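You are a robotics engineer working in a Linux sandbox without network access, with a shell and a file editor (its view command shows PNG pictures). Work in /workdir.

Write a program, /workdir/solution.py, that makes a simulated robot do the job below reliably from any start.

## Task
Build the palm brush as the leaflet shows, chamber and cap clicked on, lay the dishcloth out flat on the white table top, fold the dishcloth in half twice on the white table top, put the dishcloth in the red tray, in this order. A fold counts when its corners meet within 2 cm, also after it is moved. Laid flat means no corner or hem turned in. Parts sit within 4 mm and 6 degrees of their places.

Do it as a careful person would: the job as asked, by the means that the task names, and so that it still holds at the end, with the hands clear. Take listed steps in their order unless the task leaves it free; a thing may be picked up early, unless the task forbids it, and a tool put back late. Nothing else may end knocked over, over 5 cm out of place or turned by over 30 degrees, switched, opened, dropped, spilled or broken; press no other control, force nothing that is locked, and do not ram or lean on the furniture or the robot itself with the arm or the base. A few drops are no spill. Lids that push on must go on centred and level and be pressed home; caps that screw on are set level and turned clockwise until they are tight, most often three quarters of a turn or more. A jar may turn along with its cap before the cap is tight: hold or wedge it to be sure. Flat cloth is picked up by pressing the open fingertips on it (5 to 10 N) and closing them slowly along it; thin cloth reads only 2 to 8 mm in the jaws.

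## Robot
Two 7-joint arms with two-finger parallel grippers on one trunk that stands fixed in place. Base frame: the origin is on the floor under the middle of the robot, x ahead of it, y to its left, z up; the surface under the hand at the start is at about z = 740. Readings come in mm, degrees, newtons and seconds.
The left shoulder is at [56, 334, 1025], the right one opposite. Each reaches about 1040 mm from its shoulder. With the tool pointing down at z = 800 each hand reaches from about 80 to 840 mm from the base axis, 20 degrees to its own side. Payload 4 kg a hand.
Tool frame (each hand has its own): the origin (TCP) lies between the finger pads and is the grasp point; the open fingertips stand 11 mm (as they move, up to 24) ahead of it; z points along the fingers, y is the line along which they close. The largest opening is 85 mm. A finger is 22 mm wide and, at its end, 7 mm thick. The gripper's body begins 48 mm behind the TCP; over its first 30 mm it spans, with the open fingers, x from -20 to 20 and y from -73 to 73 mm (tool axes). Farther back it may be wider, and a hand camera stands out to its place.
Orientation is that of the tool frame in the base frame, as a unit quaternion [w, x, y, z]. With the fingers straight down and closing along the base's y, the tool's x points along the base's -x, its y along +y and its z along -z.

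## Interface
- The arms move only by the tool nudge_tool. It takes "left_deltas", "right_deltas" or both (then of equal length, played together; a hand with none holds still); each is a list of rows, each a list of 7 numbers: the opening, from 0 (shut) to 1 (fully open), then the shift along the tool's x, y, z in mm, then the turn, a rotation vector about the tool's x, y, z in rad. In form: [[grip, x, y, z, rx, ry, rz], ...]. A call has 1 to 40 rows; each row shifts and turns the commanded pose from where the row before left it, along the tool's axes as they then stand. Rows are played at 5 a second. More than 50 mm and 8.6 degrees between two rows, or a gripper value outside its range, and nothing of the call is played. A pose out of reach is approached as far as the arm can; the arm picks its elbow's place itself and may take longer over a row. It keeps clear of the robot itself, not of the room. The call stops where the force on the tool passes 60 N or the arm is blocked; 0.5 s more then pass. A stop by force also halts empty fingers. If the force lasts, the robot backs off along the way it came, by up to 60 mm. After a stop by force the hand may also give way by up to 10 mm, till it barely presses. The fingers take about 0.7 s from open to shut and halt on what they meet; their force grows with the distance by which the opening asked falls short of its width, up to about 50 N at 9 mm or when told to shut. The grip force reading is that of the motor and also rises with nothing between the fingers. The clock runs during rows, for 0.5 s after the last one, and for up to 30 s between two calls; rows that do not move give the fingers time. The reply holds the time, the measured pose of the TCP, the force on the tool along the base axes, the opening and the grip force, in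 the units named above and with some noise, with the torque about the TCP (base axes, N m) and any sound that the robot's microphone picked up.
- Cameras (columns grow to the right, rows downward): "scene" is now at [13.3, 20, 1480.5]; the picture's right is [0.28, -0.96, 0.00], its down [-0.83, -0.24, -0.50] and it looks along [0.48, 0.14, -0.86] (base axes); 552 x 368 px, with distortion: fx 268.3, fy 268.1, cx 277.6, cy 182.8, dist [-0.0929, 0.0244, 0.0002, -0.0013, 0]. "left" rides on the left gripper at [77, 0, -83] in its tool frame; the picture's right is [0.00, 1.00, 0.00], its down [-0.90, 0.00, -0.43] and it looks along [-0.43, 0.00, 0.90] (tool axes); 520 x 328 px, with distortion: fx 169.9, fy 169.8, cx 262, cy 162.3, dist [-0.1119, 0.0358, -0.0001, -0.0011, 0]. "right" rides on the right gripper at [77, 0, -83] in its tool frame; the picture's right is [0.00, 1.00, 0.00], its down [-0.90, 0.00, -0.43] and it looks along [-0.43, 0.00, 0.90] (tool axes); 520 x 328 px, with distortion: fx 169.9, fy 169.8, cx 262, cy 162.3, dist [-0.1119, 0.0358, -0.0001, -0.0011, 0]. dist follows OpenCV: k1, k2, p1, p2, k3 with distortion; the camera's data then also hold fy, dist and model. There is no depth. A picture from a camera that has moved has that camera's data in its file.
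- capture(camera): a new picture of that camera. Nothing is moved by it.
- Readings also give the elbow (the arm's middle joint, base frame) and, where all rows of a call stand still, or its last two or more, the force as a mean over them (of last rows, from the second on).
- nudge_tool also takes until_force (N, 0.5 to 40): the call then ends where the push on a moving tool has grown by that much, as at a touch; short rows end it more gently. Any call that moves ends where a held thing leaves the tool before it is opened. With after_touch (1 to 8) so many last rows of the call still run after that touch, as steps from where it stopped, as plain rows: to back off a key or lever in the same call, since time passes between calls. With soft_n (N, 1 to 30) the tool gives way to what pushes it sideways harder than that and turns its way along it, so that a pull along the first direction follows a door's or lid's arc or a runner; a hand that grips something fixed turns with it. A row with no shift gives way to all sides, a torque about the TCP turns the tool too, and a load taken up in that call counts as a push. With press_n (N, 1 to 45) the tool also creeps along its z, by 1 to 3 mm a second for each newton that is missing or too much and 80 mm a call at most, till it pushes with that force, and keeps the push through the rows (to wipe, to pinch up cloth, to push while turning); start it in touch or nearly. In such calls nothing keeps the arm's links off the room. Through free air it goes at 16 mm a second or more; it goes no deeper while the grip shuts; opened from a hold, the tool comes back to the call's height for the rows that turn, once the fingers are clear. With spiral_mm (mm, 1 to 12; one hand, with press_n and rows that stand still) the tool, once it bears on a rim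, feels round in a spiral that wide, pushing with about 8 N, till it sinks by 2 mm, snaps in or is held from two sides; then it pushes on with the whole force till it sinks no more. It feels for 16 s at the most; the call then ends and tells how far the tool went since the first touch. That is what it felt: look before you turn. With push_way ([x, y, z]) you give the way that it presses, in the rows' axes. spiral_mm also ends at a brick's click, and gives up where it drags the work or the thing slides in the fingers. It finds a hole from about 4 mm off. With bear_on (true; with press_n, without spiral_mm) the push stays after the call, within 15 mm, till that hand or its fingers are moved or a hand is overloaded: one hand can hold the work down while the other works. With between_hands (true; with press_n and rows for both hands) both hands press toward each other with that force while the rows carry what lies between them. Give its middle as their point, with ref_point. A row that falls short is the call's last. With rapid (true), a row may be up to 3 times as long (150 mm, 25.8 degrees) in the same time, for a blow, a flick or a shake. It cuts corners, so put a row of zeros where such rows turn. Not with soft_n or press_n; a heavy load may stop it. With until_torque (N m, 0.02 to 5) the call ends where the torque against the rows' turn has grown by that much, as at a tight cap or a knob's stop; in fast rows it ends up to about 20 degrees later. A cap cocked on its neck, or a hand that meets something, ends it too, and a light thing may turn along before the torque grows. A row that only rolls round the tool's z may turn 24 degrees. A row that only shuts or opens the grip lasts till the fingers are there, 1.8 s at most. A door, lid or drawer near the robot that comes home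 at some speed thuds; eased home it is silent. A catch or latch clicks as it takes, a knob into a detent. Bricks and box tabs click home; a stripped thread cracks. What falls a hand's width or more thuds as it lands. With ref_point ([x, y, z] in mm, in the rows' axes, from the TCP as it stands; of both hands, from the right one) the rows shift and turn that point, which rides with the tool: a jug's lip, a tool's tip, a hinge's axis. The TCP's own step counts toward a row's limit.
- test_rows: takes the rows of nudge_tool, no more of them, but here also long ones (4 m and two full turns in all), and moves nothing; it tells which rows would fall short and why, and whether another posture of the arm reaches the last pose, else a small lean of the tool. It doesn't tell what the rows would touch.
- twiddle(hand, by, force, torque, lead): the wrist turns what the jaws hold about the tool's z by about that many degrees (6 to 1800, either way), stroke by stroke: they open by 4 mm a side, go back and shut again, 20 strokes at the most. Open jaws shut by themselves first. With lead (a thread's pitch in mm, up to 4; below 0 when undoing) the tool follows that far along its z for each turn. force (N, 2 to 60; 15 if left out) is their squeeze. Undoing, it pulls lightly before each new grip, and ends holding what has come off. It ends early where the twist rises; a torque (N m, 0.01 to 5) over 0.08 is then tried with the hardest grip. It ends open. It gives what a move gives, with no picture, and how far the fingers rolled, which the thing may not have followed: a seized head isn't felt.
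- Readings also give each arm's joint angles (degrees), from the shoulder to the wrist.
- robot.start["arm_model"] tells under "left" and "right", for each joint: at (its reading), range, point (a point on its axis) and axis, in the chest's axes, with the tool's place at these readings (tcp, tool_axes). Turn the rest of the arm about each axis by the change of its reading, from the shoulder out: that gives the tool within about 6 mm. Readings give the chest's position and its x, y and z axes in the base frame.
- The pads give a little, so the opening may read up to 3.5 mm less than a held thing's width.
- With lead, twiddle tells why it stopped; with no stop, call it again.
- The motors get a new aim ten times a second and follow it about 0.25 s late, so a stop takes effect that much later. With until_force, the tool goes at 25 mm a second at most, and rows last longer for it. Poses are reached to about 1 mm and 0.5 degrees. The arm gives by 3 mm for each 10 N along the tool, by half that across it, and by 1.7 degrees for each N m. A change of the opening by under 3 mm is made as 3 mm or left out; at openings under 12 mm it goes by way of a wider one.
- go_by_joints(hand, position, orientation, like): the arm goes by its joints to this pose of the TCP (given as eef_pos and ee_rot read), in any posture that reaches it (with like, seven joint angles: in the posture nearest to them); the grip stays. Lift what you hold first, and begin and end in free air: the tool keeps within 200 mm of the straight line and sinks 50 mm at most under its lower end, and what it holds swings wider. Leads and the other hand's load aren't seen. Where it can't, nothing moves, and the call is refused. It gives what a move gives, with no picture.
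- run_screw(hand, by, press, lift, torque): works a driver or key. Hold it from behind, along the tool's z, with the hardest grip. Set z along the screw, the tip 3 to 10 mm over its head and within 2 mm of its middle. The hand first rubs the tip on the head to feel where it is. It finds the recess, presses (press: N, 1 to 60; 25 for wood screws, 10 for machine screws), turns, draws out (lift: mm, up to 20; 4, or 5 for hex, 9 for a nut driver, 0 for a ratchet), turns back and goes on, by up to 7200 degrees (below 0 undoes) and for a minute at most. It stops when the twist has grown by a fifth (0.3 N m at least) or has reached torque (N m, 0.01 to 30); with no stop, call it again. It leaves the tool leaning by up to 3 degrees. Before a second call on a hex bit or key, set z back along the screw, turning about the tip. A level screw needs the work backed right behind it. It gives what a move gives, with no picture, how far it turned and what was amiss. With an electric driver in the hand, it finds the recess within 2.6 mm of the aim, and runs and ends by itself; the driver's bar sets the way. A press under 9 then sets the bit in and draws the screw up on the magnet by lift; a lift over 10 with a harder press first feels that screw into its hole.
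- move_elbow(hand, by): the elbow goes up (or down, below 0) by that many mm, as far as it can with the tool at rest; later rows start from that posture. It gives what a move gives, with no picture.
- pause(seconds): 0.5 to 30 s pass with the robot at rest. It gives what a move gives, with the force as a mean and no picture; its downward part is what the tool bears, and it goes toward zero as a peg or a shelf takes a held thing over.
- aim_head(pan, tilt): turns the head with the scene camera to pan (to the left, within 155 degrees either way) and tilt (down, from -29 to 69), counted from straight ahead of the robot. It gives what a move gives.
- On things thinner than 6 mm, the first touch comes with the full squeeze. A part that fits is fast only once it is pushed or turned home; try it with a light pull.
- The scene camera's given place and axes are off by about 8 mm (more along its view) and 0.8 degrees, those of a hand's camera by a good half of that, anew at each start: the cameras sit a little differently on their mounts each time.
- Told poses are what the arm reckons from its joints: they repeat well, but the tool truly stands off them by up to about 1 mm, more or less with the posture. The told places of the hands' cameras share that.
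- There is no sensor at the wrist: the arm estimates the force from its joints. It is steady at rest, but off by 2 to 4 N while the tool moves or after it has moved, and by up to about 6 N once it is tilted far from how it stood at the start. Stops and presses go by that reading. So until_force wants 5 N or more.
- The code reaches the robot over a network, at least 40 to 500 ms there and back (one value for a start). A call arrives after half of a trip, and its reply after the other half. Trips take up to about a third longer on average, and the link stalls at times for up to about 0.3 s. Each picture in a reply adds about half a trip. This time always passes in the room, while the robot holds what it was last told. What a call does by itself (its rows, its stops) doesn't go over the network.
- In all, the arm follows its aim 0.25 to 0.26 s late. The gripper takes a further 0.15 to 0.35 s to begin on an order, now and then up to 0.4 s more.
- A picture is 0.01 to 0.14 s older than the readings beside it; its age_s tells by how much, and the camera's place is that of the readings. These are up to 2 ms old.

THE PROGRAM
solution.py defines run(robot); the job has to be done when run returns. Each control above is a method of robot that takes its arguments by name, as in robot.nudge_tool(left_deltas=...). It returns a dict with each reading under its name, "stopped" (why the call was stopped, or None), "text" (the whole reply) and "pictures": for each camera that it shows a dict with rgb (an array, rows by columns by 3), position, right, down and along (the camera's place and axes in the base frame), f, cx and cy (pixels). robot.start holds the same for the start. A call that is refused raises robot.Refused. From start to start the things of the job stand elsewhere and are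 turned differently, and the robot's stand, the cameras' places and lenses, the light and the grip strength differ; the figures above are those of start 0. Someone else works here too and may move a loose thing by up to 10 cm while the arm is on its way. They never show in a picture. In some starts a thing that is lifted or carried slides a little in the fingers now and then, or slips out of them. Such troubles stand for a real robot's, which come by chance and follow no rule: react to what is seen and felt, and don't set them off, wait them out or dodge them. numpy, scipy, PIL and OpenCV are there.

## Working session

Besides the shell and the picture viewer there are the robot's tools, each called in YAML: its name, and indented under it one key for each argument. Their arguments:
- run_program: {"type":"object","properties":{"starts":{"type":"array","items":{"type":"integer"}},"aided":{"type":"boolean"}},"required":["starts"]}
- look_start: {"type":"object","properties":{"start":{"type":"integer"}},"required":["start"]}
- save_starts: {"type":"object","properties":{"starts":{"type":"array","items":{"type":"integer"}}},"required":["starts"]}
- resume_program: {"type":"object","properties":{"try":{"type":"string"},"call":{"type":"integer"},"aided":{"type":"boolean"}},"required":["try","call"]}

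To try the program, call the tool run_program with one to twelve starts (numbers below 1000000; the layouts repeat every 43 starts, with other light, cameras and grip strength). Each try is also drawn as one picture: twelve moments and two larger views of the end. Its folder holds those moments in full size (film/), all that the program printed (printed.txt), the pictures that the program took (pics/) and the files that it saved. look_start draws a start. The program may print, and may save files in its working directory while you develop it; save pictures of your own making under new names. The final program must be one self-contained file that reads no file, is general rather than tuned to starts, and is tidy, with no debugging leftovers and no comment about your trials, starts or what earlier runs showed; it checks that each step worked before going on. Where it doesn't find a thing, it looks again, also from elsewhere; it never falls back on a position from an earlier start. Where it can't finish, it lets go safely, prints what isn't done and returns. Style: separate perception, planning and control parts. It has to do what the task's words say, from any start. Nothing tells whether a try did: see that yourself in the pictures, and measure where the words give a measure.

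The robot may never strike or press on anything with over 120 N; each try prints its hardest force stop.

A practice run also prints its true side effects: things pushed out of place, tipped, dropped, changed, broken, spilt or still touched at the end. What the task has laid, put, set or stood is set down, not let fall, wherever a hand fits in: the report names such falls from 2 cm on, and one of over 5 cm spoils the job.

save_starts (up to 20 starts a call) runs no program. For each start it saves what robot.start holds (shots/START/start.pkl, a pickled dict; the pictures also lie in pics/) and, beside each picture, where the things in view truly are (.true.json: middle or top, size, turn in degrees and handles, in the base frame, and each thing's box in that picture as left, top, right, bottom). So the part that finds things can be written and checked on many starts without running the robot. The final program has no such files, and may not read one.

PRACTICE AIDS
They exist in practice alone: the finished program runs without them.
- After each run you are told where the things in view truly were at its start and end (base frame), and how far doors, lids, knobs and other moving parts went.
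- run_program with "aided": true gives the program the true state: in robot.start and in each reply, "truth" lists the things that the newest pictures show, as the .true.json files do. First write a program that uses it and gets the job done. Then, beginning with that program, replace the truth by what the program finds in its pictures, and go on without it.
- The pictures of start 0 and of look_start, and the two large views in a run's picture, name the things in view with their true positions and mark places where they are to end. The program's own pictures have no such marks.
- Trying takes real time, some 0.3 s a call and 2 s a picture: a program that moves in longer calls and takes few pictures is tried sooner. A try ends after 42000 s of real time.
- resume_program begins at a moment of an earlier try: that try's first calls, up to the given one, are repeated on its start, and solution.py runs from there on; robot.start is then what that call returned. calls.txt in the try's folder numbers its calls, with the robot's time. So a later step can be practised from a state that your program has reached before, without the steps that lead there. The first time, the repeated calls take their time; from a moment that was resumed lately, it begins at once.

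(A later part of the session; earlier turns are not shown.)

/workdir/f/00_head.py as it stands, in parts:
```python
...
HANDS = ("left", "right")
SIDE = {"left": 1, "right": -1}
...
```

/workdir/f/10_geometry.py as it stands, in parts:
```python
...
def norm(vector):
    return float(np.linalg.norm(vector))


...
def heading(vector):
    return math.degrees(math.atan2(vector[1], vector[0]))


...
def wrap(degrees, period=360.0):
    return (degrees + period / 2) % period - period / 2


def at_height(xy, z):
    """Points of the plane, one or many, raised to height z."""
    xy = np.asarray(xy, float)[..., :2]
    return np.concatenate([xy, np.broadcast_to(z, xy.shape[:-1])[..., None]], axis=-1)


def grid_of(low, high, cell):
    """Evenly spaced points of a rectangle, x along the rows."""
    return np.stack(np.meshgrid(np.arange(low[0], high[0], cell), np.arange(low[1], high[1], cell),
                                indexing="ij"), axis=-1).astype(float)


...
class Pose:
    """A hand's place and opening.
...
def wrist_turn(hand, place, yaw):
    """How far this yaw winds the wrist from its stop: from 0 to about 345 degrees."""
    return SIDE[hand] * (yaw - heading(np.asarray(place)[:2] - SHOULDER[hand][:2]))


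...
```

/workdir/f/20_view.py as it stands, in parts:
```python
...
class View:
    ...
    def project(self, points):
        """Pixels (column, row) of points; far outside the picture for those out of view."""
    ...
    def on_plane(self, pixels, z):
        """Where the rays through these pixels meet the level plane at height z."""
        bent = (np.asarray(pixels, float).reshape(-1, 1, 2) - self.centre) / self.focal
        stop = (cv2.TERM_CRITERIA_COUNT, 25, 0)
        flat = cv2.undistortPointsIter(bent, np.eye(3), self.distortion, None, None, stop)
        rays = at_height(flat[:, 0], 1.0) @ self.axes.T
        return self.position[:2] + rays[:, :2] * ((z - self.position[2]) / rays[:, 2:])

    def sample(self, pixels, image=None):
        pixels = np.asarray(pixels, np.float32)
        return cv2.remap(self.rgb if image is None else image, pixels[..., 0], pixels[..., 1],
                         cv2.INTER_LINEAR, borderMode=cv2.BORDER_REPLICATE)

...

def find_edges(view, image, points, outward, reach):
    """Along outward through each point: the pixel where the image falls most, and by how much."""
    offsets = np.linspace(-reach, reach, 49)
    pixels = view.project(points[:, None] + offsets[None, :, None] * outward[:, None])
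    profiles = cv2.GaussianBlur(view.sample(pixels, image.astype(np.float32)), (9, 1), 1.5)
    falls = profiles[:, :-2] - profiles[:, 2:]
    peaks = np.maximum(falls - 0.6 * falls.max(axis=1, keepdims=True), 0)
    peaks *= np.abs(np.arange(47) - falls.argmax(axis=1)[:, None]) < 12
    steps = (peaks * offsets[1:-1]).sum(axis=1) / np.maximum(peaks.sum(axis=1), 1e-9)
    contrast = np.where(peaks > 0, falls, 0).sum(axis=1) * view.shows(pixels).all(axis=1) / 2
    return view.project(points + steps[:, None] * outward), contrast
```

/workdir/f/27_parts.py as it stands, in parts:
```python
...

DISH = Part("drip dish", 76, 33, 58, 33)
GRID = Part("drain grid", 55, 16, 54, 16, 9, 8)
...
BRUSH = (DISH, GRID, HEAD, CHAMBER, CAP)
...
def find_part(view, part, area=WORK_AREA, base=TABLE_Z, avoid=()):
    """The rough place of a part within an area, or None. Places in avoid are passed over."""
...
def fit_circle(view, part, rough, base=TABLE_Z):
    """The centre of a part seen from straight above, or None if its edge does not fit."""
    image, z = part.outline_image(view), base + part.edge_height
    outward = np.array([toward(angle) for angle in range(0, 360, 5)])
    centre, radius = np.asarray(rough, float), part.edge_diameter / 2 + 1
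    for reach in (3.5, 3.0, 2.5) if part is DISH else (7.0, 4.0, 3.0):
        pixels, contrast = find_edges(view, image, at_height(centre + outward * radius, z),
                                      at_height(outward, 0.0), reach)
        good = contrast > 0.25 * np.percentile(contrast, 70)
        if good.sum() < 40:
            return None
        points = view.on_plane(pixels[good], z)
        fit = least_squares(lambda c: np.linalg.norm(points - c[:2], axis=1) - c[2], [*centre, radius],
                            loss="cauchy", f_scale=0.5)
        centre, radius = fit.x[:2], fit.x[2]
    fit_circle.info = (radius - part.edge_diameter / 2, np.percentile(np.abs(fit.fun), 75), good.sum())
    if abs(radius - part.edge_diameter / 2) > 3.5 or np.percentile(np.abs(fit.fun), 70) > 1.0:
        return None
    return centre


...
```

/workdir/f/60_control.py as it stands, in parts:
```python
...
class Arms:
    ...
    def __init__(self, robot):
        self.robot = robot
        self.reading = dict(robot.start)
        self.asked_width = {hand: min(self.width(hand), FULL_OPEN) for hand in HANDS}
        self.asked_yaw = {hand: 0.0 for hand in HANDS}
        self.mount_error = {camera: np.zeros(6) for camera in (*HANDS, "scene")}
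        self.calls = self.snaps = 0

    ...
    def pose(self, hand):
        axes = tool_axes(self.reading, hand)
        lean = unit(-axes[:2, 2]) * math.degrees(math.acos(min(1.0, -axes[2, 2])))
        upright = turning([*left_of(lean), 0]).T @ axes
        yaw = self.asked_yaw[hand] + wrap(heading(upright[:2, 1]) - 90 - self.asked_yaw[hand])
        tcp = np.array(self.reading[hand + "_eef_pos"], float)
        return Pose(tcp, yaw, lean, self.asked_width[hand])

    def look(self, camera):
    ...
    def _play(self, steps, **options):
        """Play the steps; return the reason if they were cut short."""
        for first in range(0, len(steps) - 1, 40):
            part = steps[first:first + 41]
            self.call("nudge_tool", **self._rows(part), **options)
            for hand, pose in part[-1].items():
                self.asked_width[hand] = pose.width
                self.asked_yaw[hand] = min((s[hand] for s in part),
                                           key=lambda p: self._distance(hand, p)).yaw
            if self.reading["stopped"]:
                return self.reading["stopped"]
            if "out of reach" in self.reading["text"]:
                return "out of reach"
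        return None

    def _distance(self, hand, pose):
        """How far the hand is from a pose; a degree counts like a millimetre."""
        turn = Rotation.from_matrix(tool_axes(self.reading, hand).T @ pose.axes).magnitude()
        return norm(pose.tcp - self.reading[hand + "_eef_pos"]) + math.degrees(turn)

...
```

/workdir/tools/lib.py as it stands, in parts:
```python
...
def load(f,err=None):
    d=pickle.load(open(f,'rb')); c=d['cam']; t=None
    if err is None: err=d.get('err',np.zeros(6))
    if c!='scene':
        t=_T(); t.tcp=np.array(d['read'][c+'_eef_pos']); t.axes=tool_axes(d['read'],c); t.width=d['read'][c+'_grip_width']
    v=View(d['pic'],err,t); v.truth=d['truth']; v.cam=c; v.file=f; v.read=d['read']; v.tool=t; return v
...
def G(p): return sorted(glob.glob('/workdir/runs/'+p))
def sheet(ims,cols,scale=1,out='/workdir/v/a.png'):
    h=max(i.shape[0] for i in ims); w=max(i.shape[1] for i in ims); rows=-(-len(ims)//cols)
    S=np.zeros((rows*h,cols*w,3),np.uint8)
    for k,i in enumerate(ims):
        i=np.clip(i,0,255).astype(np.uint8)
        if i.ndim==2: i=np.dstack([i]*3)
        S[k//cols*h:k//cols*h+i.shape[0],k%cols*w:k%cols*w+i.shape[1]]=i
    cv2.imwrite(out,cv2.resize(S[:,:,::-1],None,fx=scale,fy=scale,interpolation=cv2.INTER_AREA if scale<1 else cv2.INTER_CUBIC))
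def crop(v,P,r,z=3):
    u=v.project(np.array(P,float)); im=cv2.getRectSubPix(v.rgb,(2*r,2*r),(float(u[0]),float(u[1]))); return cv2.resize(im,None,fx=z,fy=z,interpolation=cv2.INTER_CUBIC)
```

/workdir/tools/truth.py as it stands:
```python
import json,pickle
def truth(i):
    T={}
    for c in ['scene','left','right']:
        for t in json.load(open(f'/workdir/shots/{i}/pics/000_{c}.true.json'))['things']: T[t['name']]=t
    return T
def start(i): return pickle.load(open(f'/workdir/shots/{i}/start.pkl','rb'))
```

```bash
cd /workdir && cat > /tmp/a.py <<'E'
exec(open('/workdir/tools/lib.py').read())
exec(open('/workdir/tools/truth.py').read())
for r in ('062_start9','062_start17'):
    last=None
    for f in G(r+'/v*')[12:]:
        v=load(f); x=[v.truth[p.name]['centre'][:2] for p in BRUSH]; x=[list(map(int,np.array(k)-x[0])) if norm(np.array(k)-x[0])<20 else '-' for k in x[1:]]+[x[0]]
        if x!=last: print(f[-14:-4],x)
        last=x
ims=[]
for f in G('062_start9/v015*')+G('062_start17/v017*'):
    v=load(f); c=np.array(v.truth['drip dish']['centre'][:2]); r=find_part(v,DISH,(c-25,c+25)); print(r if r is None else r-c, fit_circle(v,DISH,c),fit_circle.info); ims.append(crop(v,[*c,773],80,3))
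sheet(ims,2)
for i in (32,33,34,35,3,7):
    s=start(i); print(i,s['left_ee_rot'],s['left_eef_pos'],s['left_joint angles'],s['right_eef_pos'],s['right_joint angles'])
J=np.array([[start(i)[h+'_joint angles'] for h in HANDS] for i in range(50)]).reshape(-1,7); print(J.min(0),J.max(0))
E
python /tmp/a.py; grep push runs/062_start9/log.txt
```

```text
v013_scene ['-', '-', '-', '-', [614.0, -40.0]]
/v019_left [[0, 0], '-', '-', '-', [615.0, -41.0]]
/v023_left [[0, 0], [1, 0], '-', '-', [615.0, -41.0]]
v028_right [[0, 0], [2, 2], [2, 2], '-', [615.0, -41.0]]
v035_right [[0, -1], [3, 1], [3, 1], [3, 1], [615.0, -40.0]]
v013_scene ['-', '-', '-', '-', [648.0, 122.0]]
/v023_left [[0, 0], '-', '-', '-', [648.0, 122.0]]
/v027_left [[0, 0], [0, 0], '-', '-', [648.0, 122.0]]
/v031_left [[0, 0], [1, 0], [1, 0], '-', [648.0, 122.0]]
/v035_left [[0, 0], [2, 0], [2, 0], [2, 0], [648.0, 122.0]]
[ 0.  -2.5] [613.95 -40.51] (np.float64(-0.7364785252000203), np.float64(2.0418706201626167), np.int64(70))
[ 0.  -2.5] [648.23 121.79] (np.float64(-0.8509539996066451), np.float64(0.23040431453685883), np.int64(69))
32 [0.001, -0.001, 1.0, 0.0] [535.4, 427.0, 1006.7] [16.4, 30.1, 46.2, 81.6, -21.7, 77.4, -149.5] [453.9, -73.6, 1082.0] [22.1, 22.9, -17.2, 72.1, 6.6, 85.9, 141.5]
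33 [0.0, -0.002, 1.0, 0.0] [510.7, 283.2, 1069.4] [-27.9, 29.3, -57.2, 76.7, 24.4, 86.7, 152.7] [519.3, -160.4, 1040.4] [-3.5, 30.8, -41.3, 73.8, 19.9, 82.4, 143.9]
34 [0.0, 0.0, 1.0, 0.0] [433.3, 153.7, 1063.5] [-9.3, 20.8, -49.3, 85.4, 15.8, 81.1, 139.4] [425.9, -173.7, 1074.7] [-11.0, 17.1, -46.0, 86.4, 12.4, 81.6, 144.6]
35 [0.0, -0.001, 1.0, 0.0] [504.0, 203.0, 993.9] [-15.4, 32.1, -51.1, 85.4, 25.3, 74.7, 141.8] [515.1, -170.4, 1018.3] [-5.6, 30.9, -41.8, 78.2, 20.4, 78.6, 143.9]
3 [0.0, -0.001, 1.0, 0.0] [524.0, 144.4, 988.0] [2.4, 32.4, -32.8, 78.6, 17.6, 74.1, 144.0] [488.0, -239.9, 1057.7] [-27.9, 31.1, -66.7, 81.6, 28.4, 85.5, 142.1]
7 [0.0, -0.001, 1.0, 0.0] [532.1, 220.9, 997.0] [-12.3, 32.3, -42.4, 80.5, 21.8, 75.5, 148.9] [440.8, -130.7, 1067.8] [0.7, 20.7, -39.0, 81.9, 13.0, 81.9, 140.4]
[ -49.4   11.   -81.5   70.   -21.7   68.1 -149.5] [ 22.1  48.1  46.2  92.1  47.6  87.4 164.1]
185 c107 v27   push 8 [615.3 -39.4 832.4] [-1.5 -0.7  8. ]
187 c108 v27   push 18 [615.5 -39.2 832.3] [-3.  -2.2 19. ]
189 c109 v27   push 27 [615.4 -39.1 832.1] [-3.1 -2.  27. ]
191 c110 v27   push 36 [615.5 -39.  831. ] [-5.4 -3.6 36.7]
215 c122 v32     left push cap err [ 0.6 -0.3] fit [ 0.3  0.1 72. ] lean 0
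251 c144 v34   push 8 [617.1 -39.9 846.5] [-0.7 -1.   7.9]
253 c145 v34   push 18 [617.2 -39.5 846.1] [-2.1 -1.4 18.4]
255 c146 v34   push 27 [617.1 -39.6 845.1] [-3.  -2.8 26.8]
260 c150 v35     right push cap err [-0.  -0.6] fit [ 1.1  0.1 72. ] lean 0
260 c150 v35 The push cap is in place.
```

View /workdir/v/a.png

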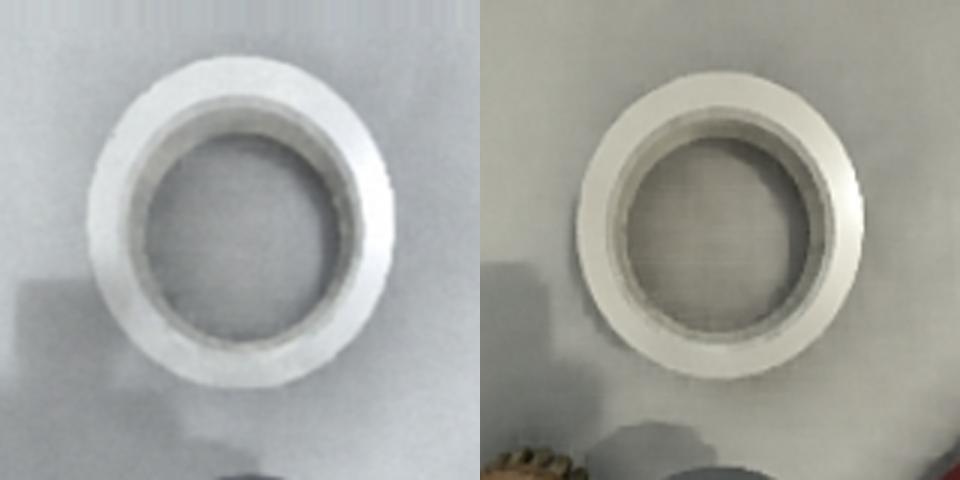

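```bash
cd /workdir && python - <<'E'
s=open('f/20_view.py').read()
s=s.replace('''def find_edges(view, image, points, outward, reach):
    """Along outward through each point: the pixel where the image falls most, and by how much."""
''','''def find_edges(view, image, points, outward, reach, depth=math.inf):
    """Along outward through each point: the pixel where the image falls most, and by how much.

    Only the lowest part of a fall, up to depth, is heeded.
    """
''').replace('''    falls = profiles[:, :-2]''','''    profiles = np.minimum(profiles, profiles.min(axis=1, keepdims=True) + depth)
    falls = profiles[:, :-2]''')
open('f/20_view.py','w').write(s)
s=open('f/27_parts.py').read()
s=s.replace("at_height(outward, 0.0), reach)","at_height(outward, 0.0), reach, 0.17 if part is DISH else math.inf)").replace("(3.5, 3.0, 2.5) if part is DISH else (7.0, 4.0, 3.0)","(6.0, 4.0, 3.0)").replace('76, 33, 58, 33','76, 33, 59, 33')
open('f/27_parts.py','w').write(s)
s=open('f/60_control.py').read()
s=s.replace('''        self.asked_yaw = {hand: 0.0 for hand in HANDS}
''','')
s=s.replace('''        yaw = self.asked_yaw[hand] + wrap(heading(upright[:2, 1]) - 90 - self.asked_yaw[hand])
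        tcp = np.array(self.reading[hand + "_eef_pos"], float)
        return Pose(tcp, yaw, lean, self.asked_width[hand])
''','''        tcp, yaw = np.array(self.reading[hand + "_eef_pos"], float), heading(upright[:2, 1]) - 90
        missing = 180 - self.reading[hand + "_joint angles"][6] - wrist_turn(hand, tcp, yaw)
        return Pose(tcp, yaw + SIDE[hand] * 360 * round(missing / 360), lean, self.asked_width[hand])
''')
s=s.replace('''            for hand, pose in part[-1].items():
                self.asked_width[hand] = pose.width
                self.asked_yaw[hand] = min((s[hand] for s in part),
                                           key=lambda p: self._distance(hand, p)).yaw
''','''            self.asked_width.update({hand: pose.width for hand, pose in part[-1].items()})
''').replace("* 0.085","* 0.13")
open('f/60_control.py','w').write(s)
E
cat > /tmp/a.py <<'E'
exec(open('/workdir/tools/lib.py').read())
for f in G('06[12]_*/v*_[lr]*')+G('059*/v*_[lr]*'):
    v=load(f); t=v.truth; c=np.array(t['drip dish']['centre'][:2])
    if norm(v.position[:2]-c)<25 and norm(np.array(t['bristle head']['centre'][:2])-c)>30:
        r=find_part(v,DISH,(c-25,c+25)); x=fit_circle(v,DISH,r); print(f[-26:-4],None if x is None else x-c,np.array(fit_circle.info))
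E
python /tmp/a.py | head -30
cat > /tmp/a.py <<'E'
exec(open('/workdir/tools/lib.py').read())
CAL=pickle.load(open('/workdir/v/cal.pkl','rb')); ims=[]
for f in G('058_*/*dishcloth*'):
    v=load(f); v=load(f,CAL[f.split('/')[-2],v.cam]); t=v.truth['dishcloth']; c=np.array(t['centre'][:2]); g=grid_of(c-170,c+170,0.75); im=v.sample(v.project(at_height(g,742))).copy()
    for k,p in enumerate(t['own_corners']):
        q=(v.on_plane(v.project(np.array(p)),742)[0]-c+170)/.75; cv2.circle(im,(int(q[1]),int(q[0])),4,[(255,0,0),(0,255,0),(255,255,0),(255,0,255)][k],1)
    ims.append(im[::-1,::-1])
sheet(ims,4,1)
E
python /tmp/a.py
```

```text
s/061_start5/v017_left [ 0.86 -1.81] [ 0.08  0.45 72.  ]
s/061_start5/v018_left [ 0.84 -1.77] [ 0.45  0.4  72.  ]
s/061_start5/v023_left [ 0.95 -1.53] [ 0.56  0.42 72.  ]
s/061_start9/v017_left [-0.08 -1.38] [ 0.25  0.67 72.  ]
s/061_start9/v018_left [-0.29 -1.21] [ 0.74  0.45 71.  ]
s/061_start9/v035_left [-0.14 -1.01] [ 0.68  0.37 72.  ]
/062_start17/v017_left [ 0.48 -1.61] [ 0.26  0.59 72.  ]
/062_start17/v022_left [ 0.38 -1.97] [ 0.27  0.54 72.  ]
/062_start17/v023_left [ 0.26 -1.69] [ 0.51  0.46 71.  ]
/062_start17/v026_left [ 0.02 -1.4 ] [ 0.64  0.39 72.  ]
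/062_start28/v015_left [ 0.54 -2.4 ] [ 0.13  0.52 72.  ]
/062_start28/v016_left [-0.6  -2.79] [ 0.58  0.38 72.  ]
/062_start28/v021_left [-0.46 -2.55] [ 0.49  0.29 72.  ]
s/062_start9/v015_left [-0.27 -1.92] [ 0.2   0.52 72.  ]
s/062_start9/v018_left [ 0.13 -1.53] [ 0.3   0.72 70.  ]
s/062_start9/v019_left [ 0.17 -0.51] [ 0.65  0.47 72.  ]
s/062_start9/v022_left [-0.34 -0.68] [ 0.62  0.35 72.  ]
s/059_start5/v021_left [ 0.3  -1.85] [ 0.2   0.49 72.  ]
s/059_start5/v026_left [ 0.53 -1.8 ] [ 0.26  0.43 72.  ]
s/059_start5/v031_left [ 0.15 -1.65] [ 0.15  0.44 71.  ]
s/059_start5/v036_left [ 0.68 -1.76] [ 0.15  0.49 72.  ]
```

View /workdir/v/a.png

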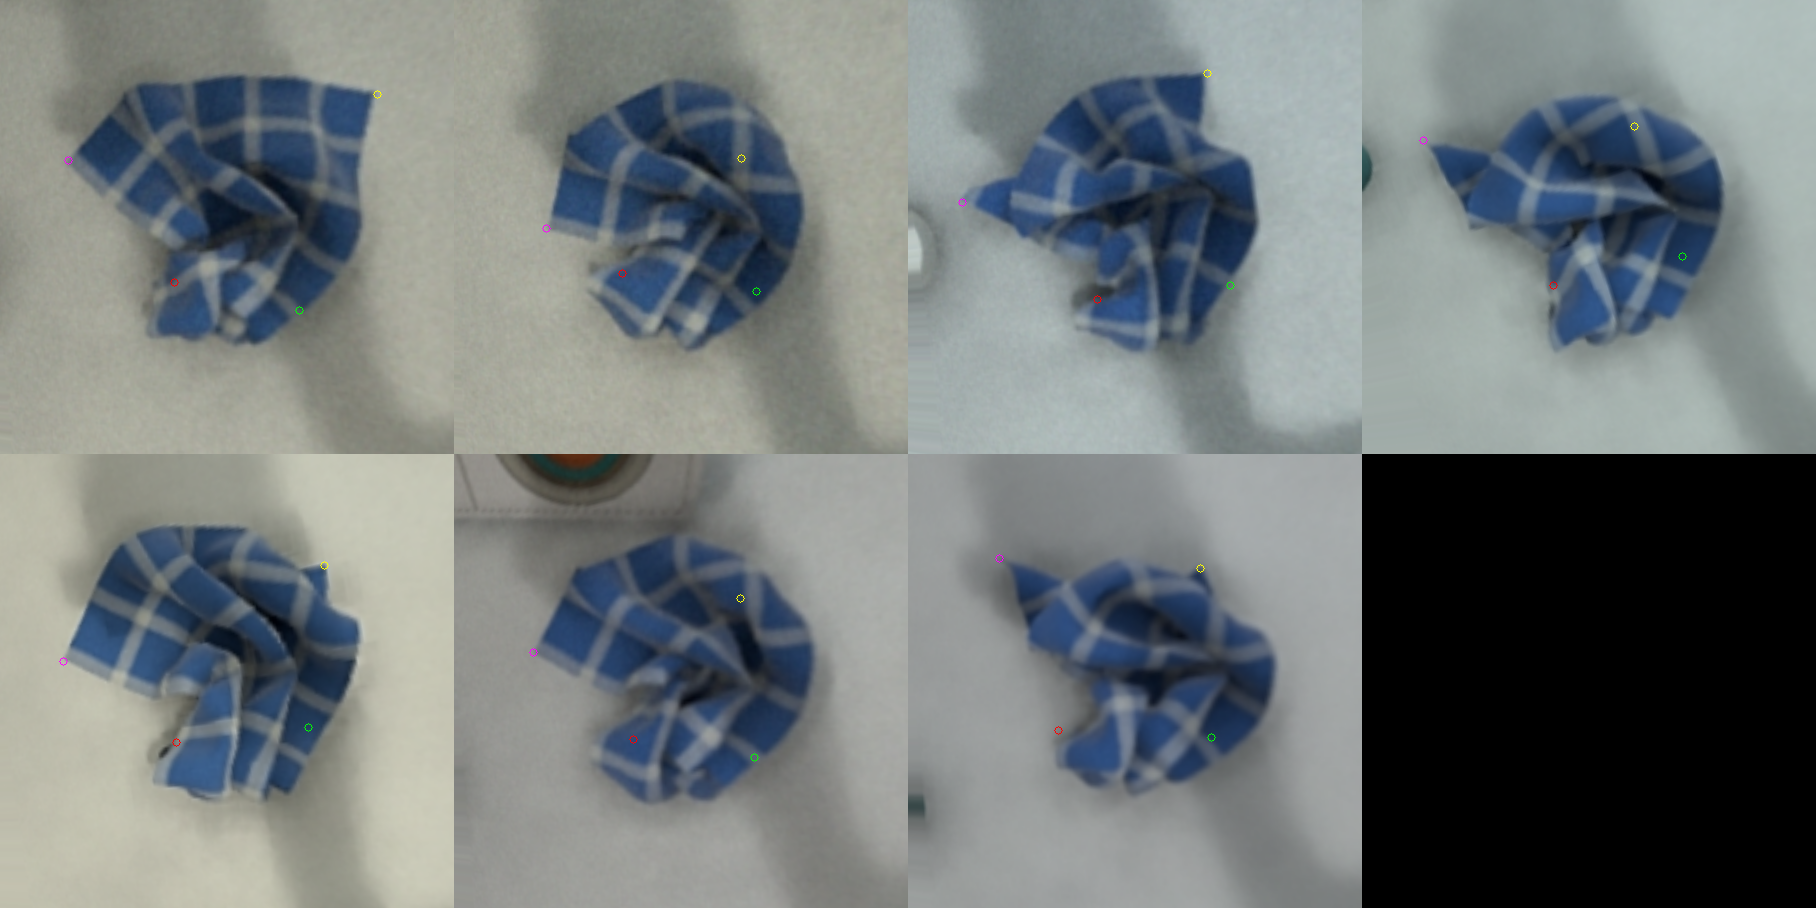

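```bash
cd /workdir && ls f d tools src && wc -l f/*.py && cat mk
```

```text
d:
brush.py
common.py
post.py
survey.py

f:
00_head.py
10_geometry.py
20_view.py
25_tray.py
27_parts.py
50_reach.py
52_brushplan.py
60_control.py
70_job.py
72_brush.py

src:
base.py
exp1.py
exp10.py
exp11.py
exp12.py
exp13.py
exp14.py
exp15.py
exp16.py
exp17.py
exp18.py
exp19.py
exp2.py
exp20.py
exp21.py
exp22.py
exp23.py
exp24.py
exp25.py
exp26.py
exp27.py
exp28.py
exp29.py
exp3.py
exp30.py
exp31.py
exp32.py
exp33.py
exp34.py
exp35.py
exp36.py
exp37.py
exp38.py
exp39.py
exp4.py
exp40.py
exp5.py
exp6.py
exp7.py
exp8.py
exp9.py

tools:
lib.py
m.py
montage.py
truth.py
   35 f/00_head.py
  122 f/10_geometry.py
  137 f/20_view.py
   67 f/25_tray.py
  109 f/27_parts.py
   81 f/50_reach.py
   43 f/52_brushplan.py
  176 f/60_control.py
   82 f/70_job.py
  124 f/72_brush.py
  976 total
#!/bin/bash
cd /workdir
python - "$@" <<'P'
import sys,glob
s='\n\n'.join(open(f).read().rstrip('\n')+'\n' for f in sorted(glob.glob('f/*.py')))
if len(sys.argv)>1: s+='\n\n'+open('d/common.py').read()+'\n'+open('d/'+sys.argv[1]+'.py').read()
open('solution.py','w').write(s); compile(s,'solution.py','exec')
P
```

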